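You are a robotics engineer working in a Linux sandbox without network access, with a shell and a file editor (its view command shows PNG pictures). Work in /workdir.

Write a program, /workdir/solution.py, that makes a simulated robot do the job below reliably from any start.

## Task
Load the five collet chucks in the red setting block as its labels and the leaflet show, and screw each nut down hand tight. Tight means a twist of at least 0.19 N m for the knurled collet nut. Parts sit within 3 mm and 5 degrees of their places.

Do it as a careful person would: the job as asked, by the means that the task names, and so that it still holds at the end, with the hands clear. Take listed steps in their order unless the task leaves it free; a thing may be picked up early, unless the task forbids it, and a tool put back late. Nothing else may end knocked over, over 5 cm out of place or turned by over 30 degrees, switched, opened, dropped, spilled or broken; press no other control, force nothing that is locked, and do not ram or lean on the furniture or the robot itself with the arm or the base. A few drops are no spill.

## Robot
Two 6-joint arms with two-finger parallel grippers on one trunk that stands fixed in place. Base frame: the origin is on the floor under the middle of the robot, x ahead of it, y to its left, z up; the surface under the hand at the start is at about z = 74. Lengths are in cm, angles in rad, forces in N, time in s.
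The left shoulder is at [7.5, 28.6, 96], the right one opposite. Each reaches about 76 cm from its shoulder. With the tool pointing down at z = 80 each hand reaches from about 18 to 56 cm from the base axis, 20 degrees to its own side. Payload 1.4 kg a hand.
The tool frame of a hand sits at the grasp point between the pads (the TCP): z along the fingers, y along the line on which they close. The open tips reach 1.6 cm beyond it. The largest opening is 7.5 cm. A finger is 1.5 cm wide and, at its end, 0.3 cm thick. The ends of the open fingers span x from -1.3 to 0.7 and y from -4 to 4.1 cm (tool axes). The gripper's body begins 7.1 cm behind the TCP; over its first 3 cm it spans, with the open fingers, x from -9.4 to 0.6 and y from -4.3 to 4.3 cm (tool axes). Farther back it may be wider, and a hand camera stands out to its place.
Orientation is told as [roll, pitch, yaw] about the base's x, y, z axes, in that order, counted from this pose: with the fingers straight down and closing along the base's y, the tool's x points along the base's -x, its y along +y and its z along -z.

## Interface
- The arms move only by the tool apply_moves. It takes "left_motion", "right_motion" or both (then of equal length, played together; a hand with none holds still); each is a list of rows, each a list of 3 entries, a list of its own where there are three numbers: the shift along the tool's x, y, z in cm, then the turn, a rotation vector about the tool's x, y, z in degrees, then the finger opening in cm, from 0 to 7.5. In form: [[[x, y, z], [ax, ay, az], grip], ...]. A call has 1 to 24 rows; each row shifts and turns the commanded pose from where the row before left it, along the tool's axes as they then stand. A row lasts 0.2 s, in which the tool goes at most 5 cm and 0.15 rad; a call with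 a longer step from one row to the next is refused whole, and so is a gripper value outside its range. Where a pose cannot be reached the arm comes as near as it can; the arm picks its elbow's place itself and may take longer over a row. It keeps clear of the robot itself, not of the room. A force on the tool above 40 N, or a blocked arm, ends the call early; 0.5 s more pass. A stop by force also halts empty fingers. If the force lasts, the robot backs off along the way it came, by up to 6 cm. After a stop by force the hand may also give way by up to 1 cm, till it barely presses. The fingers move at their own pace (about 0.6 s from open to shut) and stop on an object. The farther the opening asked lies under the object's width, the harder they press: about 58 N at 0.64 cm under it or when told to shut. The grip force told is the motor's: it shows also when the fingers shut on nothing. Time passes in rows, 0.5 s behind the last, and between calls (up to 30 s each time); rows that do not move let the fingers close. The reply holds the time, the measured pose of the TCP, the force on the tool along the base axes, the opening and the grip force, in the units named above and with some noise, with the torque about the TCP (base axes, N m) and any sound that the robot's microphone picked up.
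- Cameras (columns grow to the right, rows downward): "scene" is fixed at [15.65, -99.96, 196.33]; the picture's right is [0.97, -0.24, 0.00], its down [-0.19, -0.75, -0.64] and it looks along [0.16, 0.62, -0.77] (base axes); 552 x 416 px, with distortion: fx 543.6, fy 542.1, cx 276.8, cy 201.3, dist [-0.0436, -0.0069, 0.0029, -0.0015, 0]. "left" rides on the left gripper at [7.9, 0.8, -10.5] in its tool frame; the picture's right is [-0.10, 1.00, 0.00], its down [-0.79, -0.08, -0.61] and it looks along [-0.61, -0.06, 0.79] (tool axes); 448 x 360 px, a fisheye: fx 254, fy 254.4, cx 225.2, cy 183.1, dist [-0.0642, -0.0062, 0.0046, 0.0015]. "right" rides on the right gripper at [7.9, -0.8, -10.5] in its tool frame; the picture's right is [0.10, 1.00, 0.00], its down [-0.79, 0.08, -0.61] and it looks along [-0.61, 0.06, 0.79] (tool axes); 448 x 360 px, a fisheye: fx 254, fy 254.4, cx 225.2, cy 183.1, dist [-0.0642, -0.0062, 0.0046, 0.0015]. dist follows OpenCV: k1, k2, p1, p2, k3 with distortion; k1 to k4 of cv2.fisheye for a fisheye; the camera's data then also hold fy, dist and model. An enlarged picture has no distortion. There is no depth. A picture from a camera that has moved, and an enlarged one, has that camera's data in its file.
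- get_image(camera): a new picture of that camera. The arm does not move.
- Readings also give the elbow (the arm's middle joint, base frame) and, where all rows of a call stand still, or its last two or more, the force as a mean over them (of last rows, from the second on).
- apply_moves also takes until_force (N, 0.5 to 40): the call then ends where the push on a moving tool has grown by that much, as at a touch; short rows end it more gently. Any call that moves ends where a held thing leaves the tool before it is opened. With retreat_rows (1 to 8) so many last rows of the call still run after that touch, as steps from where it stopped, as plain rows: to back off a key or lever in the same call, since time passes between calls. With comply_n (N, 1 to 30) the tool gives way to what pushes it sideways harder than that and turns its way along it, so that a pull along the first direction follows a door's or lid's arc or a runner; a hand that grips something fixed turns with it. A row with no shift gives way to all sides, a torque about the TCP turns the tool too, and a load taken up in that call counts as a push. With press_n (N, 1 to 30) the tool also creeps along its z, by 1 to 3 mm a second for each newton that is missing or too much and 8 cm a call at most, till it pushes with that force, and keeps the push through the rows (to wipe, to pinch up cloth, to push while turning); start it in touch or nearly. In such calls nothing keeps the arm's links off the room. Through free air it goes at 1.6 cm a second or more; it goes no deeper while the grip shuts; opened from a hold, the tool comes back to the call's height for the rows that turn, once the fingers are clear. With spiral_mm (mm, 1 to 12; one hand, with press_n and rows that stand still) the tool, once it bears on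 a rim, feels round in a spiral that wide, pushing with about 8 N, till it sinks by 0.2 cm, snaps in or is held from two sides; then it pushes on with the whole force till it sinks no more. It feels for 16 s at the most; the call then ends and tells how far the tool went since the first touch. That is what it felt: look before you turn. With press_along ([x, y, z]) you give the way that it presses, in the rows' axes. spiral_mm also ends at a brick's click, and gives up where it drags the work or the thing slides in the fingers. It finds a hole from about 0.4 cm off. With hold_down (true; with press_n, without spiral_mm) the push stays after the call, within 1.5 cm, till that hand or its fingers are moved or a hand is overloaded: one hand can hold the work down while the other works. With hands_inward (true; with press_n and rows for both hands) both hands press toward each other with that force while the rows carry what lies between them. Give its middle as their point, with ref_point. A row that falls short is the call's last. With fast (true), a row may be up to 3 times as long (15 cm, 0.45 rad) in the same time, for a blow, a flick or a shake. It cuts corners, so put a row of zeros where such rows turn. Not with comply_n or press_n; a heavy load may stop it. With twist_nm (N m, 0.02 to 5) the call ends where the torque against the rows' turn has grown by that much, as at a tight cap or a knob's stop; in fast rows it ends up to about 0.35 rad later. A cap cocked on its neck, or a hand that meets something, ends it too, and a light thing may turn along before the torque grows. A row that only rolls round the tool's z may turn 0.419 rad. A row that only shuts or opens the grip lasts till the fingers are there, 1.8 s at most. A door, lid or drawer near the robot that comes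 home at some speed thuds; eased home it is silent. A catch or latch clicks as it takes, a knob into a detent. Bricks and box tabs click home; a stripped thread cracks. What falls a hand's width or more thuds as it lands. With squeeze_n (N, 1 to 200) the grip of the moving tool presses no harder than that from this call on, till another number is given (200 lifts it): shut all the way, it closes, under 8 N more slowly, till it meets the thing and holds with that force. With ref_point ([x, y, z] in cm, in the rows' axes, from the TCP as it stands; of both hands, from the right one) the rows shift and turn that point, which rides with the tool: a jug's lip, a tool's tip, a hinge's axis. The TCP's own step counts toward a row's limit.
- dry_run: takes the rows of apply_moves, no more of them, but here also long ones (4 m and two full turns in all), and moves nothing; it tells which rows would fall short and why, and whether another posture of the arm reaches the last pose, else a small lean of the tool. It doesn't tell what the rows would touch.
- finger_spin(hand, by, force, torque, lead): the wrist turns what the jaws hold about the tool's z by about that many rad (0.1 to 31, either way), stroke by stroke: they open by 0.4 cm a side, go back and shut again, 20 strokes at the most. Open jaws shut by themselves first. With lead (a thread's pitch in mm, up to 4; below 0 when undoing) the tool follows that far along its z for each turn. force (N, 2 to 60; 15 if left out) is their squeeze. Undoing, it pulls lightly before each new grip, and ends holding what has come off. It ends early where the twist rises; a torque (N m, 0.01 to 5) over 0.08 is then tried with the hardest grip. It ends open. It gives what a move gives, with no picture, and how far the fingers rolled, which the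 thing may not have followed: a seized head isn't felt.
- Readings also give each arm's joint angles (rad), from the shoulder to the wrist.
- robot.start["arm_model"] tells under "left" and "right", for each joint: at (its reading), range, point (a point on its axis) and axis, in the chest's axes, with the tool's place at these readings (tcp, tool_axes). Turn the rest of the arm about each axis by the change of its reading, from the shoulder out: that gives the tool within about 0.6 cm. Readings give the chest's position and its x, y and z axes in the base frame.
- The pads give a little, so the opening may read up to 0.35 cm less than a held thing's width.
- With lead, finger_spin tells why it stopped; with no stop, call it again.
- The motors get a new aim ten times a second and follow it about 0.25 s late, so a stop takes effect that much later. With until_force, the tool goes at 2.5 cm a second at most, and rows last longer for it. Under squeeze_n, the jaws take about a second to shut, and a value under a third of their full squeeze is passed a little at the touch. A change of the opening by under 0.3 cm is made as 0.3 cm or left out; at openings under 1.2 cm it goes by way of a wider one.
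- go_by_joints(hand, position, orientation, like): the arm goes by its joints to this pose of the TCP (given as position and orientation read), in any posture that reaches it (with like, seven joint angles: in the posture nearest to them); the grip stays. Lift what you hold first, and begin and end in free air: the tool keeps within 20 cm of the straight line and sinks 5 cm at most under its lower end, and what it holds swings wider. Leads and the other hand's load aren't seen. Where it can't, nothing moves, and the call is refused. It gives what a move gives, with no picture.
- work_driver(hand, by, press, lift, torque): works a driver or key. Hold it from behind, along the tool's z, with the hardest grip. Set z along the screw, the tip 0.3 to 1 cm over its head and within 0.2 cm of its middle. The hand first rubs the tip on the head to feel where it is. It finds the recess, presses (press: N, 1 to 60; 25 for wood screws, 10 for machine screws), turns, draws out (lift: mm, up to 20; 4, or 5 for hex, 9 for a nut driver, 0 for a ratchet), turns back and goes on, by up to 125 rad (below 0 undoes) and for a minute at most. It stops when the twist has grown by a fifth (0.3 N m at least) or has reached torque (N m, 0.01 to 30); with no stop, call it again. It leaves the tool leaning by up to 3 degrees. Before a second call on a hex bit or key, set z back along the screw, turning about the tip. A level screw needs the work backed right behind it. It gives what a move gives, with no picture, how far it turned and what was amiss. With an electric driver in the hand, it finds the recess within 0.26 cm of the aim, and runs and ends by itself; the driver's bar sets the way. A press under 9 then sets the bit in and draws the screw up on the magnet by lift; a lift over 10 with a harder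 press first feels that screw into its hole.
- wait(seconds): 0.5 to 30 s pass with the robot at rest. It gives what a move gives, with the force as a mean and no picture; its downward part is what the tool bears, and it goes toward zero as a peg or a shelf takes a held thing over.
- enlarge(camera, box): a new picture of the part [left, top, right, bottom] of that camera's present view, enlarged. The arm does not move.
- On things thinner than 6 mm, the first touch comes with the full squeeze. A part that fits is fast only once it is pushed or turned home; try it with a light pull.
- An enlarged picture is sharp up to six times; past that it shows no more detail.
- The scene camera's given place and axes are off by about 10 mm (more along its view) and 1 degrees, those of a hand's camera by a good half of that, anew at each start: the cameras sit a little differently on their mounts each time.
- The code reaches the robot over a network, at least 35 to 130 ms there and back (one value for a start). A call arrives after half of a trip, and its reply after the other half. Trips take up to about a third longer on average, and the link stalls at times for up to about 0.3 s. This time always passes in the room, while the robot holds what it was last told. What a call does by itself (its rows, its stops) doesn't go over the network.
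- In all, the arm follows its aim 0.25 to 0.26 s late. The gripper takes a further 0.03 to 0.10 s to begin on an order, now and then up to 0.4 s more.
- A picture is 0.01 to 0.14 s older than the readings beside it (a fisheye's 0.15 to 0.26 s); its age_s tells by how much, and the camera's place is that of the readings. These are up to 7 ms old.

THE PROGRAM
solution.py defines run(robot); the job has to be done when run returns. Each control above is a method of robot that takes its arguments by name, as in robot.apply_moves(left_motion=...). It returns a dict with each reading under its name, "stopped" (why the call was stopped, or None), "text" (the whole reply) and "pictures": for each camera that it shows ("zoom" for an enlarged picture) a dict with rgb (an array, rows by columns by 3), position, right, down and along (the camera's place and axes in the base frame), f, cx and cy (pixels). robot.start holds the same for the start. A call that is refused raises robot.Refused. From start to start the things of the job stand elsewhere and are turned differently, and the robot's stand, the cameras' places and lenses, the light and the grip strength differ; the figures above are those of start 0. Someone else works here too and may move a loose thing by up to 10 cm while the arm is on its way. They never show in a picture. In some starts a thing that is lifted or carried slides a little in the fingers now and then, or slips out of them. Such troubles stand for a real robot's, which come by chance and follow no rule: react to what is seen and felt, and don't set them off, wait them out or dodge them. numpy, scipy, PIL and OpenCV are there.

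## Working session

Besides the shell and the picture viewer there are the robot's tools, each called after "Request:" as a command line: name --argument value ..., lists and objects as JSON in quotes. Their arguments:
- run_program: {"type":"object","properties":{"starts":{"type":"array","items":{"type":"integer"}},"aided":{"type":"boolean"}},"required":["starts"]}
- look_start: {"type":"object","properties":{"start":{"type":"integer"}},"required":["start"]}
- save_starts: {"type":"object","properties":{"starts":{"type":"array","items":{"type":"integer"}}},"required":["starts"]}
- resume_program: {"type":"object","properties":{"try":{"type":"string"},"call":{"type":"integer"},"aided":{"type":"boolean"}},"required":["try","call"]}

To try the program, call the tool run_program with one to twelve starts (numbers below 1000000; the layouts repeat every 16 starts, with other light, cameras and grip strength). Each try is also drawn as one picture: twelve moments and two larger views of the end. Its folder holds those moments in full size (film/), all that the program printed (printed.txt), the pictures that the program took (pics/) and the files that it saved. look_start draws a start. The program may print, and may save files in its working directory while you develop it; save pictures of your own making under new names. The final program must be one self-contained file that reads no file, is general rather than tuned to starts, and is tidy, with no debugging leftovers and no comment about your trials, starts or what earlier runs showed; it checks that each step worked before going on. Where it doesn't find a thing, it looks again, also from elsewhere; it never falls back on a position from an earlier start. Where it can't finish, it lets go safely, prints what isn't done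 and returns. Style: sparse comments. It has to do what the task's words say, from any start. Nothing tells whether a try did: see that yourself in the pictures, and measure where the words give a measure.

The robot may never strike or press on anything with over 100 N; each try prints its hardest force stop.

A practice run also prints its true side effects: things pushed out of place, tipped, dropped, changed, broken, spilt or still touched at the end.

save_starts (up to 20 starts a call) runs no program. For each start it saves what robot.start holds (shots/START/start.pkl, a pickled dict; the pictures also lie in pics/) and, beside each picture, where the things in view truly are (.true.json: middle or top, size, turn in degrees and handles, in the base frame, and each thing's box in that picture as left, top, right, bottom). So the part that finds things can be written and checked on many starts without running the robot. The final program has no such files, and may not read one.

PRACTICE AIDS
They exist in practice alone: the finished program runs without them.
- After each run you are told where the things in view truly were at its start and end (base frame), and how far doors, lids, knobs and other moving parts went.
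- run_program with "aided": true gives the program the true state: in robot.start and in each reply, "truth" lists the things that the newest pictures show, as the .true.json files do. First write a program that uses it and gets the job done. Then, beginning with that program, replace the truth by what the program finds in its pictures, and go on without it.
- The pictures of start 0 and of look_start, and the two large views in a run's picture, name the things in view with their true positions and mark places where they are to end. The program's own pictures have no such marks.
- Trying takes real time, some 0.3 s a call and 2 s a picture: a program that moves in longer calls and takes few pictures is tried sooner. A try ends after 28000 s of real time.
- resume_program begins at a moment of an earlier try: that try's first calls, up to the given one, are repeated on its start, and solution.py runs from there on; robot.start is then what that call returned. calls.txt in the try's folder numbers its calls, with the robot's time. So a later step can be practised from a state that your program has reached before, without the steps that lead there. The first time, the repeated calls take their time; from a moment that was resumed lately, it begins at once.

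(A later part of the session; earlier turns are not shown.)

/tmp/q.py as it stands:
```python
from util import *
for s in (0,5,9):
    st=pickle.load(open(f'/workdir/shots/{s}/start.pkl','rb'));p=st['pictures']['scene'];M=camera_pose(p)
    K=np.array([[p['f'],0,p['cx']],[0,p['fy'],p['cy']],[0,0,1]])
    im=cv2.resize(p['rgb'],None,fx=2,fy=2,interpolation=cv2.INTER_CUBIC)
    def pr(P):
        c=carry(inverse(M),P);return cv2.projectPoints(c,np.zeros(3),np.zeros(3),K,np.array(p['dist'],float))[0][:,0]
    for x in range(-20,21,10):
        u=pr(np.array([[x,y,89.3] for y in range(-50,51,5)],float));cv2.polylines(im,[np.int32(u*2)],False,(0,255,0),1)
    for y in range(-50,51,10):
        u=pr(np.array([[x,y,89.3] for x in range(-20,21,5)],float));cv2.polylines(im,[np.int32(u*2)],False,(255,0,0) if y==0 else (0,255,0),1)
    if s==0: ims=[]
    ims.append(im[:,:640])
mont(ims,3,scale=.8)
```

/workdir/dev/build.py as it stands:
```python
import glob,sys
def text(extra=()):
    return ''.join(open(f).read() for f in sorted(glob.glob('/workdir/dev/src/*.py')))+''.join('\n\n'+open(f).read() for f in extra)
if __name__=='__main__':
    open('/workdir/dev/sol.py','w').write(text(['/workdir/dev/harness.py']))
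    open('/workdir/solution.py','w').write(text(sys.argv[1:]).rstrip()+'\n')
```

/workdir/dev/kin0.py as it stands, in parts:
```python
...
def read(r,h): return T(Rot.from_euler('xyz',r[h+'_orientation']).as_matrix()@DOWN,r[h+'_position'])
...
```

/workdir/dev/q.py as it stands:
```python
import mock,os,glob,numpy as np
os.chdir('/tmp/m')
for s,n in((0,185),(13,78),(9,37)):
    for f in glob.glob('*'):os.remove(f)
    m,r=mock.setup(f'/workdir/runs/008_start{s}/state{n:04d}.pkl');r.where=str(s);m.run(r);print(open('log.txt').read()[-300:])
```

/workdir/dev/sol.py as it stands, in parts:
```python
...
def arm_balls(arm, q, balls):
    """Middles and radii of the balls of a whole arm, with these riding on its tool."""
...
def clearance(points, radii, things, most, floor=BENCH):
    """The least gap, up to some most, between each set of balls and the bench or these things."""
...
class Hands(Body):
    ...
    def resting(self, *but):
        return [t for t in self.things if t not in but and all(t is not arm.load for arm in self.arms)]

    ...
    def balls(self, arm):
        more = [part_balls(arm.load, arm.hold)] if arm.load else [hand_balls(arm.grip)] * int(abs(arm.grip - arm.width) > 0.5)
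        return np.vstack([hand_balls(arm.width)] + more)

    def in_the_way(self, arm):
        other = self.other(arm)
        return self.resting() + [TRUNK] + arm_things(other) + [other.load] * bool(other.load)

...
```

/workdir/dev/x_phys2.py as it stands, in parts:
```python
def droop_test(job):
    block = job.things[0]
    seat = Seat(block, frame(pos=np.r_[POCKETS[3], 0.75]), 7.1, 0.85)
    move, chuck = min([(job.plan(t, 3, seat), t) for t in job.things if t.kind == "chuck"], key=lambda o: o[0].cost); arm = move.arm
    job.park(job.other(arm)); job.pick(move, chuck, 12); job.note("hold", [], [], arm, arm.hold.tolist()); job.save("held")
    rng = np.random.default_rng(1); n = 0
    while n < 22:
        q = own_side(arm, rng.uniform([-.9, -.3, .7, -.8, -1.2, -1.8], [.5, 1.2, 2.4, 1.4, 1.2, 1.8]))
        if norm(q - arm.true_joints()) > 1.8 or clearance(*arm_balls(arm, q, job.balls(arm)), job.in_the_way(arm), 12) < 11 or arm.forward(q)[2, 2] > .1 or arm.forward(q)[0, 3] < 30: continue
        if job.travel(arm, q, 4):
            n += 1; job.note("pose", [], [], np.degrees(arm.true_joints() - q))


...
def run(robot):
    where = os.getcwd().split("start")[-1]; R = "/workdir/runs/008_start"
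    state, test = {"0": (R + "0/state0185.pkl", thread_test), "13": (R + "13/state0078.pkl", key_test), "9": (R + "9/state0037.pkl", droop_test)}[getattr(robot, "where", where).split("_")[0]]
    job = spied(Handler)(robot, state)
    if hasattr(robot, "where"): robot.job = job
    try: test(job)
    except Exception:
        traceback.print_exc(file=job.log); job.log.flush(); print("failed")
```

```bash
cd /workdir/dev; cat src/40_find.py; cat util.py | head -90
```

```text
# ---------------------------------------------------------------- finding things

WOOD, DARK, STEEL, WHITE, RED, YELLOW, GREEN, BLUE, PURPLE, UNSEEN = range(10)
TINTS = {6: [RED], 8: [YELLOW], 9: [GREEN], 10: [BLUE], 12: [WHITE]}
COATS = {6: [YELLOW], 8: [STEEL, WOOD], 9: [DARK], 10: [DARK], 12: [PURPLE]}
CELL = 0.3
GRID = np.stack(np.meshgrid(np.arange(8, 84, CELL), np.arange(-72, 72, CELL), indexing="ij"), -1).astype(np.float32)


def cell_of(points):
    at = np.rint((np.asarray(points)[..., :2] - GRID[0, 0]) / CELL).astype(int)
    return tuple(np.moveaxis(np.clip(at, 0, np.array(GRID.shape[:2]) - 1), -1, 0))


def grid_at(height):
    return np.dstack([GRID, np.broadcast_to(np.float32(height), GRID.shape[:2])])


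def covered(view):
    """The pixels that the robot's hands and arms take up."""
    mask = np.zeros(view.rgb.shape[:2], np.uint8)
    for thing in view.fingers:
        for box in thing.shape.boxes:
            corners = carry(thing.pose, box[:3] + box[3:] * CUBE)
            if ((corners - view.eye) @ view.pose[:3, 2]).min() > 1:
                cv2.fillConvexPoly(mask, cv2.convexHull(np.int32(np.clip(view.project(corners), -4000, 4000))), 1)
    return mask > 0


def colour_classes(view):
    """The class of each pixel, judged against the colour of the bench in the same picture."""
    spots = grid_at(BENCH)[60:210:6, 50:-50:6].reshape(-1, 3)
    uv = view.project(spots)
    seen = sample(view.rgb, uv[view.inside(uv) & (uv[:, 1] < 300) & ((spots - view.eye) @ view.pose[:3, 2] > 3)]).astype(float)
    seen = seen[(seen[:, 0] > 1.06 * seen[:, 2]) & (seen[:, 0] < 1.3 * seen[:, 1]) & (seen[:, 1] > 70)]
    if len(seen) < 10:
        return np.full(view.rgb.shape[:2], UNSEEN, np.uint8)
    wood = np.median(seen[seen[:, 1] >= np.percentile(seen[:, 1], 35)], axis=0)
    r, light, b = np.moveaxis(np.log((cv2.GaussianBlur(view.rgb, (0, 0), 0.5) + np.float32(12)) / np.float32(wood + 12)), -1, 0)
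    r, b = r - light, b - light
    rules = [(r > 0.36, RED), ((r < -0.28) & (b < 0.1), GREEN), (b < -0.28, YELLOW), (b - r > 0.5, BLUE), ((b > 0.26) & (r > 0.05), PURPLE),
             (light + 1.6 * np.clip(0.13 - b, 0, 0.2) < -0.72, DARK), ((b > 0.065) & (light > -0.2), WHITE), (b > 0.065, STEEL)]
    out = np.select(*zip(*rules), WOOD).astype(np.uint8)
    out[covered(view)] = UNSEEN
    return out


def depth_picture(view, fixtures):
    """For every other pixel, the depth of the nearest fixture and the colour that it would show."""
    u, v = np.meshgrid(*(np.arange(0.5, n, 2, dtype=np.float32) for n in view.size))
    rays = np.dstack([(u - view.centre[0]) / view.f, (v - view.centre[1]) / view.f, np.ones_like(u)]).astype(np.float32)
    depth, tint = np.full(u.shape, 1e3, np.float32), np.full(u.shape, UNSEEN, np.uint8)
    for thing in fixtures:
        local = inverse(thing.pose) @ view.pose
        pace = 1 / (rays @ np.float32(local[:3, :3].T) + np.float32(1e-7)).transpose(2, 0, 1)
        for box, colour in zip(thing.shape.boxes, {"block": (RED, DARK, DARK), "leaflet": (WHITE,)}.get(thing.kind, (BLUE,))):
            middle, half = np.float32(box[:3] - local[:3, 3])[:, None, None] * pace, np.float32(box[3:] + 0.1)[:, None, None] * abs(pace)
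            near, far = (middle - half).max(0), (middle + half).min(0)
            hit = (near < far) & (near > 0) & (near < depth)
            depth[hit], tint[hit] = near[hit], colour
    return depth, tint


class Evidence:
    """Votes of several pictures on the colour at any point."""

    def __init__(self, views, fixtures=()):
        self.views, self.fixtures, self.pictures = views, list(fixtures), []
        for view in views:
            classes = colour_classes(view)
            depth, tint = (a.repeat(2, 0).repeat(2, 1) for a in depth_picture(view, fixtures))
            self.pictures.append((np.where(classes == tint, UNSEEN + classes, classes).astype(np.uint8), depth.astype(np.float16)))

    def votes(self, points, normals=None, blockers=()):
        flat = np.float32(points).reshape(-1, 3)
        tally = np.zeros((len(flat), 2 * UNSEEN + 1), np.float32)
        for view, (classes, depth) in zip(self.views, self.pictures):
            x, y, z = ((flat - np.float32(view.eye)) @ np.float32(view.pose[:3, :3])).T
            scale = np.float32(view.f) / np.maximum(z, 1)
            u, v = x * scale + np.float32(view.centre[0] + 0.5), y * scale + np.float32(view.centre[1] + 0.5)
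            which = np.nonzero((z > 8) & (u > 0) & (v > 0) & (u < view.size[0]) & (v < view.size[1]))[0]
            if normals is not None:
                which = which[(unit(view.eye - flat[which]) * normals[which]).sum(1) > 0.25]
                which = which[~hidden(flat[which], view.eye, blockers)]
            pixel = v[which].astype(int), u[which].astype(int)
            tally[which, classes[pixel]] += (z[which] < depth[pixel] + 0.5) * np.minimum(scale[which] / 8, 2) ** 2
        doubtful = tally[:, UNSEEN + 1:2 * UNSEEN]
        tally = tally[:, :UNSEEN] + 0.15 * np.pad(doubtful, ((0, 0), (1, 0)))
        weight = tally.sum(1, keepdims=True)
        return (tally / (weight + 0.15)).reshape(*np.shape(points)[:-1], UNSEEN), weight.reshape(np.shape(points)[:-1])

    def share(self, thing, bands, colours, blockers=()):
        """How much of some bands (z, r) round a thing shows one of these colours."""
        out = about(Z, np.arange(12) * np.pi / 6)[..., 0]
        points = carry(thing.pose, np.vstack([out * r + z * Z for z, r in bands]))
        votes, weight = self.votes(points, np.tile(out @ thing.pose[:3, :3].T, (len(bands), 1)), blockers)
        return float(votes[:, colours].sum(1) @ weight / (weight.sum() + 0.5))


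def peaks(score, count, apart, least):
    score, out = score.copy(), []
    while len(out) < count and score.max() > least:
        at = np.unravel_index(score.argmax(), score.shape)
        out.append(at)
        cv2.circle(score, (int(at[1]), int(at[0])), int(apart / CELL), -9, -1)
    return out


def matches(maps, patterns, reach, yaws):
    """The best match of some patterns on some maps at each cell, and its yaw. A pattern is a function of x and y."""
    offsets = np.arange(-int(reach / CELL), int(reach / CELL) + 1) * CELL
    dx, dy = np.meshgrid(offsets, offsets, indexing="ij")
    best, best_yaw = np.full(GRID.shape[:2], -9, np.float32), np.zeros(GRID.shape[:2])
    for yaw in yaws:
        x, y = dx * np.cos(yaw) + dy * np.sin(yaw), dy * np.cos(yaw) - dx * np.sin(yaw)
        score = 0
        for picture, pattern in zip(maps, patterns):
            inner, outer = pattern(x, y)
            outer = outer & ~inner
            score = score + cv2.filter2D(np.float32(picture), -1, np.float32(inner / inner.sum() - 0.7 * outer / max(outer.sum(), 1)))
        best_yaw[score > best] = yaw
        best = np.maximum(best, score)
    return best / len(maps), best_yaw


def best_views(thing, views, blockers, count=5):
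    spots = np.vstack([thing.middle, (thing.corners + 2 * thing.middle) / 3])
    rated = []
    for view in views:
        depth = (spots - view.eye) @ view.pose[:3, 2]
        seen = view.inside(view.project(spots)) & (depth > 5)
        if seen.any():
            seen &= ~hidden(spots, view.eye, [b for b in blockers if b is not thing] + view.fingers)
            rated.append((seen.mean() ** 2 * min(view.f / norm(thing.middle - view.eye), 25), view))
    return [view for rate, view in sorted(rated, key=lambda r: -r[0])[:count] if rate > 1]


def find_fixture(kind, shape, colour, evidence, others, yaws):
    box = shape.boxes[0]
    votes = evidence.votes(grid_at(BENCH + box[2] + box[5]))[0][..., colour]
    for other in others:
        votes[box_distance(carry(inverse(other.pose), grid_at(BENCH + other.shape.boxes[0][2])), other.shape.boxes[0]) < 0.2] = 0

    def pattern(x, y):
        holes = sum(np.hypot(x - a, y - b) < r for _, r, a, b in shape.rims) > 0
        return (abs(x) < box[3]) & (abs(y) < box[4]) & ~np.array(holes), (abs(x) < box[3] + 1.2) & (abs(y) < box[4] + 1.2)

    score, yaw = matches([votes], [pattern], np.hypot(box[3], box[4]) + 1.5, yaws)
    options = []
    for at, flip in itertools.product(peaks(score, 2, 3, 0.15), (0, np.pi) if shape is RACK else (0,)):
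        thing = Thing(kind, shape, frame(about(Z, yaw[at] + flip), np.r_[GRID[at], BENCH]))
        met = fit(thing, best_views(thing, evidence.views, others, 8), leeway(0.35, 0, 0.02), 0.8, blockers=others)
        options.append((met + score[at], thing))
    return max(options, key=lambda o: o[0])[1] if options else None


def find_leaflet(cloud, block):
    points = cloud[(abs(cloud[:, 0] - block.foot[0] - 26) < 20) & (abs(cloud[:, 2] - BENCH - 15) < 12)]
    best = (11, None)
    for yaw in np.arange(-0.7, 0.7, 0.02):
        rot = about(Z, yaw) @ about(Y, np.radians(30))
        depth = points @ rot[:, 0]
        near = abs(depth[:, None] - depth) < 0.6
        if len(points) and near.sum(1).max() > best[0]:
            best = (near.sum(1).max(), rot, points[near[near.sum(1).argmax()]])
    if best[1] is None:
        return None
    local = best[2] @ best[1]
    local = local[abs(local[:, 1] - np.median(local[:, 1])) < 30]
    middle = best[1] @ [local[:, 0].mean(), (local[:, 1].min() + local[:, 1].max()) / 2, 0]
    return Thing("leaflet", LEAFLET, frame(best[1], middle + best[1][:, 2] * (BENCH - middle[2]) / best[1][2, 2]))


def find_fixtures(views, cloud):
    evidence, found = Evidence(views), []
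    wide = np.radians(np.arange(-90, 90, 3))
    for kind, shape, colour in (("block", BLOCK, RED), ("rack", RACK, BLUE), ("stand", STAND, BLUE), ("strip", STRIP, BLUE)):
        found += filter(None, [find_fixture(kind, shape, colour, evidence, found, wide)])
    return found + list(filter(None, [find_leaflet(cloud, found[0])]))


def support_map(fixtures):
    height = np.full(GRID.shape[:2], BENCH, np.float32)
    for thing in fixtures:
        for box in thing.shape.boxes[:3] if thing.kind == "block" else thing.shape.boxes[:thing.kind != "leaflet"]:
            x, y, _ = np.moveaxis(carry(inverse(thing.pose), grid_at(BENCH)), -1, 0)
            inside = (abs(x) < box[3]) & (abs(y) < box[4])
            height[inside] = np.maximum(height[inside], BENCH + box[2] + box[5])
    return height


def lying(shape, middle, yaw, rise=0.0):
    rot = about(Z, yaw) @ about(Y, np.pi / 2 - rise)
    return frame(rot, middle - shape.length / 2 * rot[:, 2])


def disc(inner, outer):
    return lambda x, y: (np.hypot(x, y) < inner, np.hypot(x, y) < outer)


def chuck_dark(x, y):
    x = x + 6.25
    return ((abs(x - 8.1) < 1) & (abs(y) < 2.1) | (abs(x - 9.7) < 0.6) & (abs(y) < 1.2) | (abs(x - 1.1) < 1.1) & (abs(y) < 0.45),
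            (abs(x - 7) < 6.3) & (abs(y) < 2.9))


def chuck_bright(x, y):
    x = x + 6.25
    return (abs(x - 4.7) < 2.3) & (abs(y) < 0.55 + x / 8) | (abs(x - 11.4) < 1) & (abs(y) < 1.2), (abs(x - 6.5) < 7.3) & (abs(y) < 3)


def guesses(kind, size, evidence, count):
    """Groups of poses in which a part of this kind may lie or stand; of each group one may be right."""
    ground = support_map(evidence.fixtures)
    fixtures = {thing.kind: thing for thing in evidence.fixtures}

    def layer(height):
        return evidence.layers.setdefault(height, None) if evidence.layers.get(height) is not None else \
            evidence.layers.update({height: evidence.votes(grid_at(ground + height))[0].astype(np.float16)}) or evidence.layers[height]

    def spot(at, height=0.0):
        return np.r_[GRID[at], ground[at] + height]

    evidence.layers = getattr(evidence, "layers", {})
    if kind == "chuck":
        votes = layer(2.0)
        score, yaw = matches([votes[..., DARK], votes[..., STEEL] + votes[..., WHITE]], [chuck_dark, chuck_bright], 8,
                             np.radians(np.arange(0, 360, 8)))
        for at in peaks(score, count + 4, 2, 0.13):
            yield [lying(CHUCK, spot(at, height), yaw[at], rise) for height, rise in ((2.15, 0), (1.9, 0.227))]
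        for x, y in RACK_HOLES if "rack" in fixtures else ():
            yield [frame(pos=np.r_[fixtures["rack"].point(x, y, 0)[:2], BENCH + 0.72])]
    elif kind == "nut":
        score = matches([layer(1.0)[..., DARK], layer(2.0)[..., DARK]], [disc(1.6, 2.8)] * 2, 3, [0])[0]
        for at in peaks(score, count + 5, 2.2, 0.2):
            yield [frame(pos=spot(at))]
    else:
        shape = COLLETS[size]
        upright, flat = (matches([layer(h)[..., TINTS[size]].sum(-1)], [disc(0.8, 2)], 2, [0])[0] for h in (3.0, 1.0))
        for at in peaks(upright, 3, 1.5, 0.1):
            yield [frame(pos=spot(at))]
        for at in peaks(flat, 2, 1.5, 0.15):
            yield [lying(shape, spot(at, 0.98) - 1.05 * about(Z, yaw)[:, 0], yaw) for yaw in np.arange(10) * np.pi / 5]
        for x, y in PEGS if "strip" in fixtures else ():
            yield [frame(pos=fixtures["strip"].point(x, y, 0.8))]


def likeness(thing, evidence, blockers=()):
    """How well the colours agree with a part in this pose."""
    if thing.kind == "chuck":
        shares = [evidence.share(thing, [(7.5, 2.3), (8.85, 2.3), (9.7, 1.33)], [DARK], blockers),
                  1 - evidence.share(thing, [(3.5, 1.07), (5.5, 1.37), (10.8, 1.33), (11.8, 1.38)], [DARK, BLUE, RED], blockers)]
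        return min(shares)
    if thing.kind == "nut":
        return evidence.share(thing, [(0.5, 1.75), (1.5, 1.75), (2.1, 1.6)], [DARK], blockers)
    if thing.kind == "collet":
        tints = TINTS[thing.size] + [STEEL] * (thing.size == 12)
        return min(1.4 * evidence.share(thing, [(2.7, 0.975), (3.0, 0.975), (3.5, 0.77)], tints, blockers),
                   1 - evidence.share(thing, [(0.8, 0.975), (1.6, 0.975)], [RED, YELLOW, GREEN], blockers))
    return evidence.share(thing, [(thing.shape.length - d, thing.shape.radius * 0.8) for d in (0.8, 1.5, 2.2)], COATS[thing.size], blockers)


def freedom(thing, shift, rise=0.05):
    """Leeway of a part at rest."""
    if abs(thing.axis[2]) > 0.8:
        return leeway((shift, shift, rise), 0.012)
    return leeway((shift, shift, rise), (0, 0.012), shift * 1.2 / thing.shape.length, about(Z, heading(thing.axis)))


def clash(a, b):
    line = carry(a.pose, np.outer(np.linspace(0.1, 0.9, 7) * a.shape.length, Z))
    return b.distance(line).min() < 0.4


def find_parts(kind, size, count, evidence, known):
    """The likeliest places of so many parts of one kind; each gets a rating."""
    shape = {"chuck": CHUCK, "nut": NUT}.get(kind) or COLLETS[size]
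    found = []
    for poses in guesses(kind, size, evidence, count):
        options = [Thing(kind, shape, pose, size) for pose in poses]
        options = [t for t in options if not any(clash(t, k) for k in known if len(k.shape.outline))]
        options = sorted([(likeness(t, evidence), t) for t in options], key=lambda o: -o[0])
        views = options and best_views(options[0][1], evidence.views, evidence.fixtures + known)
        for like, thing in options if views and options[0][0] > 0.25 else ():
            thing.rating = fit(thing, views, freedom(thing, 0.25), 0.5, blockers=evidence.fixtures + known, count=120)
            thing.rating *= min(likeness(thing, evidence), 0.8) / 0.8
            found.append(thing)
    chosen = []
    for thing in sorted(found, key=lambda t: -t.rating):
        if thing.rating > 0.15 and not any(clash(thing, other) for other in chosen):
            chosen.append(thing)
    return chosen


def level(views, arms, tracks, tips, things):
    """Calibrates again, now with the known heights of things that rest on the bench."""
    rows, heights = [], []
    for thing in things:
        number = tracks[0].max() + 1 + len(heights)
        trials = [(views.index(view), copy.copy(view)) for view in best_views(thing, views, things, 7)]
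        seen = [(number, i, trial.own_rays(trial.project(thing.middle))) for i, trial in trials
                if fit(thing, [trial], leeway(0), 0.35, 0.2, things, count=120) > 0.4]
        if len(seen) > 2:
            rows += seen
            heights.append((number, thing.middle[2] + BENCH - thing.foot[2] if thing.shape.boxes else thing.middle[2]))
    if rows:
        adjust(views, arms, [np.concatenate([a, b]) for a, b in zip(tracks, zip(*rows))], tips, np.repeat([0.004, 0.002, 0.0012], 3), heights)


import pickle,json,glob,os
os.environ['OMP_NUM_THREADS']='1';os.environ['OPENBLAS_NUM_THREADS']='1'
from sol import *
import warnings;warnings.filterwarnings('ignore')
np.set_printoptions(precision=2,suppress=True,linewidth=200)
def load(run):
    s=int(run.split('start')[1]);st=pickle.load(open(f'/workdir/shots/{s%16}/start.pkl','rb'))
    arms={h:Arm(h,st) for h in('left','right')};V=[]
    for e in pickle.load(open(run+'/log.pkl','rb')):
        a=arms[e['h']];a.play=e['play'];a.width=e['width'];v=View(e['pic'],a);v.fingers=finger_things(v.tool,v.width);v.tag=e['tag'];v.all=e['joints'];V.append(v)
    return list(arms.values()),V
def truth(s):
    th={}
    for f in glob.glob(f'/workdir/shots/{s%16}/pics/*.true.json'):
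        for t in json.load(open(f))['things']: th[(t['name'],tuple(t['centre']))]=t
    return list(th.values())
def mont(ims,cols,out='/tmp/a.png',scale=1):
    H=max(i.shape[0] for i in ims);W=max(i.shape[1] for i in ims);rows=-(-len(ims)//cols);m=np.zeros((rows*H,cols*W,3),np.uint8)
    for k,i in enumerate(ims):
        if i.ndim==2:i=np.dstack([i]*3)
        m[k//cols*H:k//cols*H+i.shape[0],k%cols*W:k%cols*W+i.shape[1]]=i
    if scale!=1:m=cv2.resize(m,None,fx=scale,fy=scale,interpolation=cv2.INTER_AREA if scale<1 else cv2.INTER_CUBIC)
    cv2.imwrite(out,m[:,:,::-1])
class FV(View):
    def __init__(s,e,arm=None):
        s.rgb=e['rgb'];s.f=e['f'];s.centre=e['centre'];s.pose=e['pose'].copy();s.size=np.array(s.rgb.shape[1::-1]);s.tag=e.get('tag');s.e=e;s.arm=arm
        s.fingers=[];s.joints=e.get('joints');s.play=e.get('play');s.width=e.get('width',7.5)
def geo(s):
    log,cal=pickle.load(open(f'/workdir/runs/006_start{s}/geo.pkl','rb'));st=pickle.load(open(f'/workdir/shots/{s%16}/start.pkl','rb'))
    arms={h:Arm(h,st) for h in('left','right')}
    f=f'/tmp/geo{s}.pkl'
    if os.path.exists(f): return pickle.load(open(f,'rb'))
    V=[FV(e,arms[e['h']]) for e in log];level0(s,V[:24],list(arms.values()))
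    for v in V[24:]: v.pose=v.arm.camera(v.joints,v.play)
    pickle.dump(V,open(f,'wb'));return V
def level0(s,S,arms):
    import copy
    for v in S: v.pose=v.arm.camera(v.joints,v.play)
    calibrate(S,arms);(pt,sh,rays),tips=calibrate.dbg;pt=list(pt);sh=list(sh);rays=list(rays);H=[]
    for t in truth(s):
        if 'collet' in t['name'].split()[-1] and t['tilt']==0 or 'nut' in t['name']:
            c0=np.r_[t['centre'][:2],t['foot_top_z'][0]];th=Thing('x',NUT if 'nut' in t['name'] else COLLETS[8],frame(pos=c0))
            vs=sorted([v for v in S if v.inside(v.project(c0),20) and v.project(c0)[1]<300],key=lambda v:norm(v.eye-c0))[:8]
            fit(th,vs,leeway(.8),1.5);i=max(pt)+1;H.append((i,c0[2]+th.shape.hull[2]))
            for v in vs:
                w=copy.copy(v)
                if fit(th,[w],leeway(0),.25,slack=.2)>.5: pt.append(i);sh.append(S.index(v));rays.append(w.own_rays(w.project(th.middle)))
    adjust(S,arms,(np.array(pt),np.array(sh),np.array(rays)),tips,np.repeat([.004,.002,.0012],4),H)
def mosaic(S,o,ex,ey,xr,yr,res,k=5):
    xs=np.arange(xr[0],xr[1],1/res);ys=np.arange(yr[1],yr[0],-1/res);P=o+xs[None,:,None]*ex+ys[:,None,None]*ey;ims=[];W=[];n=np.cross(ex,ey)
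    for v in S:
        uv=v.project(P).astype(np.float32);d=v.eye-P
        W.append(v.inside(uv)*(uv[...,1]<(300 if v.f<260 else 500))*np.maximum(d@n,0)*v.f/norm(d)**2*(-d@v.pose[:3,2]>3));ims.append(cv2.remap(v.rgb,uv,None,cv2.INTER_CUBIC))
    W=np.array(W);ims=np.array(ims);o=np.argsort(-W,0)[:k];sel=np.take_along_axis(ims,o[...,None],0).astype(np.float32);sel[np.take_along_axis(W,o,0)<=0]=np.nan
    return np.nan_to_num(np.nanmedian(sel,0)).astype(np.uint8)
def rectify(v,o,ex,ey,xr,yr,res=80,grid=0.5,gain=1,k=5):
    xs=np.arange(xr[0],xr[1],1/res);ys=np.arange(yr[1],yr[0],-1/res)
    P=o+xs[None,:,None]*ex+ys[:,None,None]*ey
    im=mosaic(v,o,ex,ey,xr,yr,res,k) if isinstance(v,list) else cv2.remap(v.rgb,v.project(P).astype(np.float32),None,cv2.INTER_CUBIC)
    if gain!=1: im=(255*(im/255.)**(1/gain)).astype(np.uint8)
    ov=im.copy()
    for x in np.arange(np.ceil(xr[0]/grid)*grid,xr[1],grid):
        c=int(round((x-xr[0])*res));cv2.line(ov,(c,0),(c,len(ys)),(0,255,0) if abs(x-round(x))<1e-6 else (0,160,255),1)
    for y in np.arange(np.ceil(yr[0]/grid)*grid,yr[1],grid):
        c=int(round((yr[1]-y)*res));cv2.line(ov,(0,c),(len(xs),c),(0,255,0) if abs(y-round(y))<1e-6 else (0,160,255),1)
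    im=cv2.addWeighted(im,.72,ov,.28,0)
    st=max(1,int(np.ceil(30/res)))
    for x in range(int(np.ceil(xr[0])),int(xr[1])+1,st): cv2.putText(im,str(x),(int((x-xr[0])*res)+2,12),0,.45,(255,0,255),1)
    for y in range(int(np.ceil(yr[0])),int(yr[1])+1,st): cv2.putText(im,str(y),(2,int((yr[1]-y)*res)-2),0,.45,(255,0,255),1)
    return im

def draw(v,things,blockers=(),sc=2,gain=1.5,crop=None):
    im=cv2.resize((255*(v.rgb/255.)**(1/gain)).astype(np.uint8),None,fx=sc,fy=sc,interpolation=cv2.INTER_CUBIC)
    for t in things:
        p=Probes(t,v,t.middle,list(blockers),300)
        for u in p.uv: cv2.circle(im,tuple(np.int32((u*sc+(sc-1)/2)*16)),14,(0,255,0) if t.kind!='collet' else (255,0,255),-1,cv2.LINE_AA,4)
    if crop:
        u=np.int32(v.project(things[0].middle)*sc);im=cv2.getRectSubPix(im,(crop,crop),tuple(map(float,u)))
    return im
def onz(v,uv,z):
    r=v.rays(uv);return v.eye+r*((z-v.eye[2])/r[...,2])[...,None]
def along(ax,pos,x=Z):
    y=unit(np.cross(ax,x));return frame(np.stack([np.cross(y,ax),y,ax],1),pos)
```

```bash
cd /workdir/dev; python3 - <<'E'
s=open('x_phys2.py').read()
s=s.replace("clearance(*arm_balls(arm, q, job.balls(arm)), job.in_the_way(arm), 12) < 11 or","clearance(*arm_balls(arm, q, job.balls(arm)), job.in_the_way(arm), 4) < 3.5 or clearance(*arm_balls(arm, q, job.balls(arm)), job.resting(), 10) < 9 or")
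s=s.replace("    while n < 22:\n","    for _ in range(4000):\n        if n >= 22: break\n")
open('x_phys2.py','w').write(s)
E
python3 build.py harness.py x_common.py x_phys2.py; mkdir -p /tmp/m; time timeout 120 python3 q.py
```

```text
0 3.40 3.40 [ -0.01   0.12 -96.19] -2019.71 z -0.17 [0 0 0] [0 0 0] None
[295 t223 r1 c1] n022_nut 0.80 [ 0.    0.   12.32]
[298 t233 r1 c1] stroke 21 3.40 3.40 [ -0.01   0.12 -96.19] -2115.90 z -0.17 [0 0 0] [0 0 0] None
[300 t234 r1 c1] n023_nut 0.80 [ 0.    0.   12.32]
[302 t240 r1 c1] SAVED end

 t11 r0 c0] closed [ 0. -0. -0.  0.  0. -0.]
[86 t14 r0 c0] turn 43.65 [-0.    0.   43.65] [-0. -0.  0.] [0 0 0] [0 0 0] None
[88 t20 r0 c0] turn 66.57 [-0.    0.   66.57] [-0.  -0.  -0.5] [0 0 0] [0 0 0] None
[92 t23 r0 c0] n002_chuck_turned 0.80 foot [50.3  -6.65 75.6 ] axis [0. 0. 1.] yaw 124.92

    0.  ]
[63 t67 r1 c1] pose [-0.   -0.    0.    0.02  0.11 -0.05]
[64 t70 r1 c1] pose [ 0.25 -0.01 -0.    0.02 -0.11 -0.  ]
[65 t72 r2 c2] pose [-0.25 -0.01 -0.    0.01  0.11  0.  ]
[66 t75 r2 c2] pose [ 0.25 -0.    0.    0.03 -0.01 -0.  ]
[67 t78 r2 c2] pose [-0.   -0.01  0.    0.02 -0.1   0.05]

real	0m3.504s
user	0m3.227s
sys	0m0.306s
```

Request:
resume_program --try "008_start0" --call 185

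```text
start 0: the program crashed; ended at 253 s after 0 calls; force stops 0; side effects: none; picture: runs/009_start0/film.png
truly, at the start (base frame, cm): collet chuck middle [26.6, 31.9, 75.9], turned -30.0 degrees; red collet middle [63.2, -41.4, 75.8], turned 23.0 degrees; gold twist drill middle [47.3, -37.4, 79.0], turned -86.0 degrees; collet chuck middle [41.9, 37.4, 76.2], turned -117.0 degrees; yellow collet middle [57.3, -30.6, 74.9], turned 61.0 degrees; silver slot drill middle [48.1, -49.3, 78.0], turned -86.0 degrees; collet chuck middle [42.7, 0.8, 76.2], turned -44.0 degrees; green collet middle [56.8, -38.1, 75.8], turned -51.0 degrees; grey reamer middle [47.9, -45.3, 79.6], turned -86.0 degrees; collet chuck middle [28.1, -1.7, 75.9], turned 134.0 degrees; blue collet middle [29.9, -43.1, 75.8], turned -128.0 degrees; black spot drill middle [47.0, -33.4, 78.4], turned -86.0 degrees; collet chuck middle [57.0, 24.5, 75.9], turned 113.0 degrees; white collet middle [39.8, -7.7, 75.8], turned -10.0 degrees; purple end mill middle [47.6, -41.4, 78.5], turned -86.0 degrees; knurled collet nut middle [61.3, -29.7, 75.1], turned -138.0 degrees
truly, at the end (base frame, cm): collet chuck middle [26.6, 31.9, 75.9], turned -30.0 degrees; red collet middle [63.2, -41.4, 75.8], turned 23.0 degrees; gold twist drill middle [47.3, -37.4, 79.0], turned -86.0 degrees; collet chuck middle [41.9, 37.4, 76.2], turned -117.0 degrees; yellow collet middle [57.3, -30.6, 74.9], turned 61.0 degrees; silver slot drill middle [48.1, -49.3, 78.0], turned -86.0 degrees; collet chuck middle [51.0, -16.4, 81.0], turned 90.0 degrees; green collet middle [56.8, -38.1, 75.8], turned -51.0 degrees; grey reamer middle [47.8, -45.3, 79.6], turned -86.0 degrees;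 collet chuck middle [28.1, -1.7, 75.9], turned 134.0 degrees; blue collet middle [51.0, -16.4, 86.8], turned -81.0 degrees; black spot drill middle [51.0, -16.4, 89.0], turned -111.0 degrees; white collet middle [39.8, -7.7, 75.8], turned -10.0 degrees; purple end mill middle [47.6, -41.4, 78.5], turned -86.0 degrees; knurled collet nut middle [61.3, -29.7, 75.1], turned -138.0 degrees; knurled collet nut middle [51.0, -16.4, 88.2], turned -146.0 degrees
Traceback (most recent call last):
  File "solution.py", line 1780, in run
    state, test = {"0": (R + "0/state0185.pkl", thread_test), "13": (R + "13/state0078.pkl", key_test), "9": (R + "9/state0037.pkl", droop_test)}[getattr(robot, "where", where).split("_")[0]]
                                                                                                                                                  ^^^^^^^^^^^^^^^^^^^^^^^^^^^^^^^^^^^^
AttributeError: 'function' object has no attribute 'split'
```

Request:
resume_program --try "008_start13" --call 78

```text
start 13: the program crashed; ended at 114 s after 0 calls; force stops 0; side effects: none; picture: runs/010_start13/film.png
truly, at the start (base frame, cm): collet chuck middle [49.4, 27.6, 76.2], turned -105.0 degrees; red collet middle [61.7, -26.8, 75.8], turned -175.0 degrees; gold twist drill middle [49.2, -30.7, 79.0], turned -86.0 degrees; collet chuck middle [32.6, -2.7, 75.9], turned 76.0 degrees; silver slot drill middle [50.1, -42.7, 78.0], turned -86.0 degrees; collet chuck middle [33.6, 11.4, 76.2], turned -3.0 degrees; green collet middle [39.5, 5.1, 75.8], turned -19.0 degrees; grey reamer middle [49.8, -38.7, 79.6], turned -86.0 degrees; collet chuck middle [45.0, 4.2, 76.2], turned -176.0 degrees; blue collet middle [39.2, -45.9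, 75.8], turned -148.0 degrees; black spot drill middle [48.9, -26.7, 78.4], turned -86.0 degrees; collet chuck middle [51.6, 36.1, 75.9], turned -173.0 degrees; white collet middle [56.3, -26.0, 75.8], turned 103.0 degrees; purple end mill middle [49.5, -34.7, 78.5], turned -86.0 degrees; knurled collet nut middle [42.1, -6.2, 75.1], turned -1.0 degrees; knurled collet nut middle [27.1, 6.1, 75.1], turned -50.0 degrees
truly, at the end (base frame, cm): collet chuck middle [49.4, 27.6, 76.2], turned -105.0 degrees; red collet middle [61.7, -26.8, 75.8], turned -175.0 degrees; gold twist drill middle [49.2, -30.7, 79.0], turned -86.0 degrees; collet chuck middle [32.6, -2.7, 75.9], turned 76.0 degrees; yellow collet middle [59.5, -19.4, 75.8], turned 34.0 degrees; silver slot drill middle [50.1, -42.7, 78.0], turned -86.0 degrees; collet chuck middle [51.2, -6.5, 81.8], turned 55.0 degrees; green collet middle [39.5, 5.1, 75.8], turned -19.0 degrees; grey reamer middle [49.8, -38.7, 79.6], turned -86.0 degrees; collet chuck middle [45.0, 4.2, 76.2], turned -176.0 degrees; blue collet middle [39.2, -45.9, 75.8], turned -148.0 degrees; black spot drill middle [48.9, -26.7, 78.4], turned -86.0 degrees; collet chuck middle [51.6, 36.1, 75.9], turned -173.0 degrees; white collet middle [56.3, -26.0, 75.8], turned 103.0 degrees; purple end mill middle [49.5, -34.7, 78.5], turned -86.0 degrees; knurled collet nut middle [56.9, -13.9, 75.1], turned 148.0 degrees
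Traceback (most recent call last):
  File "solution.py", line 1780, in run
    state, test = {"0": (R + "0/state0185.pkl", thread_test), "13": (R + "13/state0078.pkl", key_test), "9": (R + "9/state0037.pkl", droop_test)}[getattr(robot, "where", where).split("_")[0]]
                                                                                                                                                  ^^^^^^^^^^^^^^^^^^^^^^^^^^^^^^^^^^^^
AttributeError: 'function' object has no attribute 'split'
```

Request:
resume_program --try "008_start9" --call 37

```text
start 9: the program crashed; ended at 40 s after 0 calls; force stops 0; side effects: none; picture: runs/011_start9/film.png
truly, at the start (base frame, cm): collet chuck middle [44.0, 7.3, 75.9], turned -42.0 degrees; red collet middle [54.1, -22.6, 76.8], turned 28.0 degrees; gold twist drill middle [57.7, -33.0, 79.0], turned -82.0 degrees; collet chuck middle [32.9, 9.5, 76.2], turned 56.0 degrees; yellow collet middle [36.4, -27.7, 75.8], turned 126.0 degrees; silver slot drill middle [59.3, -44.9, 78.0], turned -82.0 degrees; collet chuck middle [47.5, -15.2, 76.2], turned 166.0 degrees; green collet middle [36.3, -5.5, 75.8], turned -54.0 degrees; grey reamer middle [58.8, -40.9, 79.6], turned -82.0 degrees; collet chuck middle [50.1, 17.1, 76.0], turned 11.0 degrees; blue collet middle [56.8, -51.9, 75.8], turned 70.0 degrees; black spot drill middle [57.1, -29.0, 78.4], turned -82.0 degrees; collet chuck middle [42.3, 0.1, 76.3], turned 134.0 degrees; white collet middle [33.3, -9.6, 75.8], turned 7.0 degrees; purple end mill middle [58.2, -36.9, 78.5], turned -82.0 degrees; knurled collet nut middle [65.7, -23.4, 75.1], turned -111.0 degrees
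truly, at the end (base frame, cm): collet chuck middle [44.0, 7.3, 75.9], turned -42.0 degrees; red collet middle [54.1, -22.6, 76.8], turned 28.0 degrees; gold twist drill middle [57.7, -33.0, 79.0], turned -82.0 degrees; collet chuck middle [32.9, 9.5, 76.2], turned 56.0 degrees; yellow collet middle [36.4, -27.7, 75.8], turned 126.0 degrees; silver slot drill middle [59.3, -44.9, 78.0], turned -82.0 degrees; collet chuck middle [47.5, -15.2, 76.2], turned 166.0 degrees; green collet middle [36.3, -5.5, 75.8], turned -54.0 degrees; grey reamer middle [58.8, -40.9, 79.6], turned -82.0 degrees; collet chuck middle [50.1, 17.1, 76.0], turned 11.0 degrees; blue collet middle [56.8, -51.9, 75.8], turned 70.0 degrees; black spot drill middle [57.1, -29.0, 78.4], turned -82.0 degrees; collet chuck middle [42.3, 0.1, 76.3], turned 134.0 degrees; white collet middle [33.3, -9.6, 75.8], turned 7.0 degrees; purple end mill middle [58.2, -36.9, 78.5], turned -82.0 degrees; knurled collet nut middle [65.7, -23.4, 75.1], turned -111.0 degrees
Traceback (most recent call last):
  File "solution.py", line 1780, in run
    state, test = {"0": (R + "0/state0185.pkl", thread_test), "13": (R + "13/state0078.pkl", key_test), "9": (R + "9/state0037.pkl", droop_test)}[getattr(robot, "where", where).split("_")[0]]
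                                                                                                                                                  ^^^^^^^^^^^^^^^^^^^^^^^^^^^^^^^^^^^^
AttributeError: 'function' object has no attribute 'split'
```

```bash
cd /workdir/dev; python3 - <<'E'
s=open('x_phys2.py').read()
s=s.replace('getattr(robot, "where", where).split("_")[0]','robot.where if type(robot).__name__ == "Mock" else where').replace('if hasattr(robot, "where"): robot.job','if type(robot).__name__ == "Mock": robot.job')
open('x_phys2.py','w').write(s)
E
python3 build.py harness.py x_common.py x_phys2.py; timeout 100 python3 q.py | tail -2
```

```text
[67 t78 r2 c2] pose [-0.   -0.01  0.    0.02 -0.1   0.05]
```

Request:
resume_program --try "008_start0" --call 185

```text
start 0: the program ran to its end; ended at 451 s after 87 calls; force stops 0; side effects: none; picture: runs/012_start0/film.png
truly, at the start (base frame, cm): collet chuck middle [26.6, 31.9, 75.9], turned -30.0 degrees; red collet middle [63.2, -41.4, 75.8], turned 23.0 degrees; gold twist drill middle [47.3, -37.4, 79.0], turned -86.0 degrees; collet chuck middle [41.9, 37.4, 76.2], turned -117.0 degrees; yellow collet middle [57.3, -30.6, 74.9], turned 61.0 degrees; silver slot drill middle [48.1, -49.3, 78.0], turned -86.0 degrees; collet chuck middle [42.7, 0.8, 76.2], turned -44.0 degrees; green collet middle [56.8, -38.1, 75.8], turned -51.0 degrees; grey reamer middle [47.9, -45.3, 79.6], turned -86.0 degrees; collet chuck middle [28.1, -1.7, 75.9], turned 134.0 degrees; blue collet middle [29.9, -43.1, 75.8], turned -128.0 degrees; black spot drill middle [47.0, -33.4, 78.4], turned -86.0 degrees; collet chuck middle [57.0, 24.5, 75.9], turned 113.0 degrees; white collet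 middle [39.8, -7.7, 75.8], turned -10.0 degrees; purple end mill middle [47.6, -41.4, 78.5], turned -86.0 degrees; knurled collet nut middle [61.3, -29.7, 75.1], turned -138.0 degrees
truly, at the end (base frame, cm): red collet middle [63.2, -41.4, 75.8], turned 23.0 degrees; gold twist drill middle [47.3, -37.4, 79.0], turned -86.0 degrees; collet chuck middle [41.9, 37.4, 76.2], turned -117.0 degrees; yellow collet middle [57.3, -30.6, 74.9], turned 61.0 degrees; silver slot drill middle [48.1, -49.3, 78.0], turned -86.0 degrees; collet chuck middle [51.0, -16.4, 81.0], turned 92.0 degrees; green collet middle [56.8, -38.1, 75.8], turned -51.0 degrees; grey reamer middle [47.8, -45.3, 79.6], turned -86.0 degrees; collet chuck middle [28.1, -1.7, 75.9], turned 134.0 degrees; blue collet middle [51.0, -16.4, 86.8], turned -80.0 degrees; black spot drill middle [51.0, -16.4, 89.0], turned -110.0 degrees; collet chuck middle [57.0, 24.5, 75.9], turned 113.0 degrees; white collet middle [39.8, -7.7, 75.8], turned -10.0 degrees; purple end mill middle [47.6, -41.4, 78.5], turned -86.0 degrees; knurled collet nut middle [61.3, -29.7, 75.1], turned -138.0 degrees; knurled collet nut middle [51.0, -16.4, 87.6], turned -144.0 degrees
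```

```bash
cd /workdir/runs/012_start0; cat log.txt | cut -c1-200; cd /workdir/dev; cat m.py
```

```text
[186 t254 r1 c0] turnplan 0.70 [  0. -20.   0.]
[188 t255 r3 c0] n001_pregrasp 0.75 [ 0.03 -0.03 -0.03]
[192 t260 r7 c0] closed 3.35 3.50 [ 0.01  0.01 -0.07 -0.    0.    0.  ]
[194 t267 r17 c0] stroke 0 3.37 3.37 [ -0.24  -0.08 -95.66] -95.66 z -0.07 [-3.1 -2.8 -0.1] [-0.07  0.09  0.09] None
[196 t268 r20 c0] n002_nut 0.69 [ 0.08 -0.02 12.32]
[199 t279 r33 c0] stroke 1 3.40 3.39 [ -0.23   0.61 -95.19] -190.85 z -0.38 [-2.5 -1.   0.5] [-0.1   0.08  0.07] None
[201 t280 r35 c1] n003_nut 0.67 [ 0.08 -0.03 12.28]
[204 t291 r46 c1] stroke 2 3.43 3.43 [ -0.24   0.35 -95.3 ] -286.15 z -0.05 [-3.7 -1.   0.6] [-0.12 -0.04  0.11] None
[206 t292 r49 c1] n004_nut 0.69 [ 0.09 -0.04 12.23]
[209 t303 r59 c1] stroke 3 3.46 3.46 [ -0.22   0.22 -95.28] -381.43 z -0.33 [-4.8 -1.5  0.4] [-0.07 -0.03  0.09] None
[211 t304 r62 c1] n005_nut 0.72 [ 0.09 -0.06 12.19]
[214 t315 r72 c1] stroke 4 3.44 3.44 [ -0.16   0.34 -95.05] -476.48 z -0.18 [-4.1 -0.7  0.8] [-0.1  -0.02  0.06] None
[216 t317 r75 c1] n006_nut 0.66 [ 0.09 -0.07 12.14]
[219 t328 r87 c1] stroke 5 3.44 3.44 [ -0.27   0.34 -95.41] -571.88 z -0.35 [4.9 1.7 2.7] [-0.08  0.12  0.07] None
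[221 t328 r89 c1] n007_nut 0.74 [ 0.1  -0.08 12.09]
[224 t339 r102 c1] stroke 6 3.40 3.40 [  0.32   0.66 -94.9 ] -666.79 z -0.39 [5.6 1.5 0.9] [-0.04  0.07  0.11] None
[226 t340 r105 c1] n008_nut 0.70 [ 0.1  -0.09 12.05]
[229 t352 r119 c1] stroke 7 3.39 3.39 [  0.24   0.04 -95.19] -761.97 z -0.35 [-6.6 -2.   0.3] [-0.07 -0.02  0.08] None
[231 t353 r122 c1] n009_nut 0.69 [ 0.11 -0.11 12.01]
[234 t364 r133 c1] stroke 8 3.43 3.43 [ -0.34   0.27 -95.12] -857.10 z -0.46 [-1.9 -0.8 -0.9] [-0.06  0.    0.05] None
[236 t365 r135 c2] n010_nut 0.73 [ 0.12 -0.12 11.97]
[239 t375 r145 c2] stroke 9 3.46 3.46 [  0.2    0.4  -95.21] -952.30 z -0.34 [-4.3 -1.3  0.9] [-0.06  0.02  0.03] None
[241 t376 r147 c2] n011_nut 0.69 [ 0.12 -0.13 11.92]
[244 t388 r158 c2] stroke 10 3.46 3.46 [  0.36  -0.   -95.18] -1047.48 z -0.54 [ 0.6  1.2 -0.3] [-0.09  0.05  0.08] None
[246 t389 r160 c2] n012_nut 0.70 [ 0.13 -0.13 11.87]
[249 t399 r170 c2] stroke 11 3.44 3.44 [  0.14   0.59 -95.26] -1142.74 z -0.54 [-2.9 -2.5 -0.3] [-0.04  0.08  0.06] None
[251 t400 r172 c2] n013_nut 0.72 [ 0.13 -0.15 11.83]
[254 t411 r183 c2] stroke 12 3.39 3.39 [ -0.22   0.47 -95.38] -1238.13 z -0.68 [6.2 2.6 0.7] [-0.13  0.02  0.06] None
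[256 t412 r185 c2] n014_nut 0.71 [ 0.13 -0.15 11.79]
[259 t424 r195 c2] stroke 13 3.37 3.37 [  0.49   0.15 -94.95] -1333.08 z -0.37 [-3.5 -1.1 -0.5] [-0.06  0.01  0.08] None
[261 t425 r198 c2] n015_nut 0.68 [ 0.13 -0.16 11.75]
[264 t436 r209 c2] stroke 14 3.43 3.37 [ -0.06  -0.1  -94.78] -1427.86 z -0.69 [5.1 1.7 1.7] [-0.11  0.08  0.14] None
[266 t438 r212 c2] n016_nut 0.69 [ 0.13 -0.16 11.72]
  call 269 apply_moves {'twist_nm': 0.35} -> stopped in row 11 (right hand): the torque grew by the amount asked; the commanded pose is now the measured one
[269 t448 r223 c2] stroke 15 3.39 3.46 [ -0.4   -0.57 -35.9 ] -1463.76 z -0.59 [ 6.5  1.7 -0.7] [ 0.08  0.01 -0.2 ] stopped in row 11 (right hand): the torque grew by the amount asked; the commanded p
[271 t449 r225 c3] n017_nut 0.76 [ 0.13 -0.16 11.71]
[272 t451 r226 c3] SAVED end
import sys,glob,cv2,numpy as np
d=sys.argv[1];cols=int(sys.argv[2]);ims=[]
for k in sys.argv[3:]:
    for f in sorted(glob.glob(f'/workdir/runs/{d}/n{int(k):03d}_*.jpg')):
        im=cv2.imread(f)
        for j in range(im.shape[1]//448):
            x=im[:,448*j:448*j+448].copy();cv2.putText(x,f.split('/')[-1][:-4],(4,16),0,.55,(0,255,255),2);ims.append(x)
ims+=[ims[0]*0]*(-len(ims)%cols)
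m=np.vstack([np.hstack(ims[i:i+cols]) for i in range(0,len(ims),cols)])
sc=min(1,1500/m.shape[1]);cv2.imwrite('/tmp/a.png',cv2.resize(m,None,fx=sc,fy=sc,interpolation=cv2.INTER_AREA))
```

Request:
resume_program --try "008_start13" --call 78

```text
start 13: the program ran to its end; ended at 153 s after 20 calls; force stops 0; side effects: none; picture: runs/013_start13/film.png
truly, at the start (base frame, cm): collet chuck middle [49.4, 27.6, 76.2], turned -105.0 degrees; red collet middle [61.7, -26.8, 75.8], turned -175.0 degrees; gold twist drill middle [49.2, -30.7, 79.0], turned -86.0 degrees; collet chuck middle [32.6, -2.7, 75.9], turned 76.0 degrees; silver slot drill middle [50.1, -42.7, 78.0], turned -86.0 degrees; collet chuck middle [33.6, 11.4, 76.2], turned -3.0 degrees; green collet middle [39.5, 5.1, 75.8], turned -19.0 degrees; grey reamer middle [49.8, -38.7, 79.6], turned -86.0 degrees; collet chuck middle [45.0, 4.2, 76.2], turned -176.0 degrees; blue collet middle [39.2, -45.9, 75.8], turned -148.0 degrees; black spot drill middle [48.9, -26.7, 78.4], turned -86.0 degrees; collet chuck middle [51.6, 36.1, 75.9], turned -173.0 degrees; white collet middle [56.3, -26.0, 75.8], turned 103.0 degrees; purple end mill middle [49.5, -34.7, 78.5], turned -86.0 degrees; knurled collet nut middle [42.1, -6.2, 75.1], turned -1.0 degrees; knurled collet nut middle [27.1, 6.1, 75.1], turned -50.0 degrees
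truly, at the end (base frame, cm): collet chuck middle [49.4, 27.6, 76.2], turned -105.0 degrees; red collet middle [61.7, -26.8, 75.8], turned -175.0 degrees; gold twist drill middle [49.2, -30.7, 79.0], turned -86.0 degrees; collet chuck middle [32.6, -2.7, 75.9], turned 76.0 degrees; yellow collet middle [59.5, -19.4, 75.8], turned 34.0 degrees; silver slot drill middle [50.1, -42.7, 78.0], turned -86.0 degrees; collet chuck middle [51.2, -6.3, 81.8], turned 120.0 degrees; green collet middle [39.5, 5.1, 75.8], turned -19.0 degrees; grey reamer middle [49.8, -38.7, 79.6], turned -86.0 degrees; collet chuck middle [45.0, 4.2, 76.2], turned -176.0 degrees; blue collet middle [39.2, -45.9, 75.8], turned -148.0 degrees; black spot drill middle [48.9, -26.7, 78.4], turned -86.0 degrees; collet chuck middle [51.6, 36.1, 75.9], turned -173.0 degrees; white collet middle [56.3, -26.0, 75.8], turned 103.0 degrees; purple end mill middle [49.5, -34.7, 78.5], turned -86.0 degrees; knurled collet nut middle [56.9, -13.9, 75.1], turned 148.0 degrees
```

Request:
resume_program --try "008_start9" --call 37

```text
start 9: the program ran to its end; ended at 123 s after 33 calls; force stops 0; side effects: tc chuck2 is still touched; picture: runs/014_start9/film.png
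truly, at the start (base frame, cm): collet chuck middle [44.0, 7.3, 75.9], turned -42.0 degrees; red collet middle [54.1, -22.6, 76.8], turned 28.0 degrees; gold twist drill middle [57.7, -33.0, 79.0], turned -82.0 degrees; collet chuck middle [32.9, 9.5, 76.2], turned 56.0 degrees; yellow collet middle [36.4, -27.7, 75.8], turned 126.0 degrees; silver slot drill middle [59.3, -44.9, 78.0], turned -82.0 degrees; collet chuck middle [47.5, -15.2, 76.2], turned 166.0 degrees; green collet middle [36.3, -5.5, 75.8], turned -54.0 degrees; grey reamer middle [58.8, -40.9, 79.6], turned -82.0 degrees; collet chuck middle [50.1, 17.1, 76.0], turned 11.0 degrees; blue collet middle [56.8, -51.9, 75.8], turned 70.0 degrees; black spot drill middle [57.1, -29.0, 78.4], turned -82.0 degrees; collet chuck middle [42.3, 0.1, 76.3], turned 134.0 degrees; white collet middle [33.3, -9.6, 75.8], turned 7.0 degrees; purple end mill middle [58.2, -36.9, 78.5], turned -82.0 degrees; knurled collet nut middle [65.7, -23.4, 75.1], turned -111.0 degrees
truly, at the end (base frame, cm): collet chuck middle [44.0, 7.3, 75.9], turned -42.0 degrees; red collet middle [54.1, -22.6, 76.8], turned 28.0 degrees; gold twist drill middle [57.7, -33.0, 79.0], turned -82.0 degrees; collet chuck middle [61.2, -13.8, 95.4], turned -84.0 degrees; yellow collet middle [36.4, -27.7, 75.8], turned 126.0 degrees; silver slot drill middle [59.3, -44.9, 78.0], turned -82.0 degrees; collet chuck middle [47.5, -15.2, 76.2], turned 166.0 degrees; green collet middle [36.3, -5.5, 75.8], turned -54.0 degrees; grey reamer middle [58.8, -40.9, 79.6], turned -82.0 degrees; collet chuck middle [50.1, 17.1, 76.0], turned 11.0 degrees; blue collet middle [56.8, -51.9, 75.8], turned 70.0 degrees; black spot drill middle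 [57.1, -29.0, 78.4], turned -82.0 degrees; collet chuck middle [42.3, 0.1, 76.3], turned 134.0 degrees; white collet middle [33.3, -9.6, 75.8], turned 7.0 degrees; purple end mill middle [58.2, -36.9, 78.5], turned -82.0 degrees; knurled collet nut middle [65.7, -23.4, 75.1], turned -111.0 degrees
```

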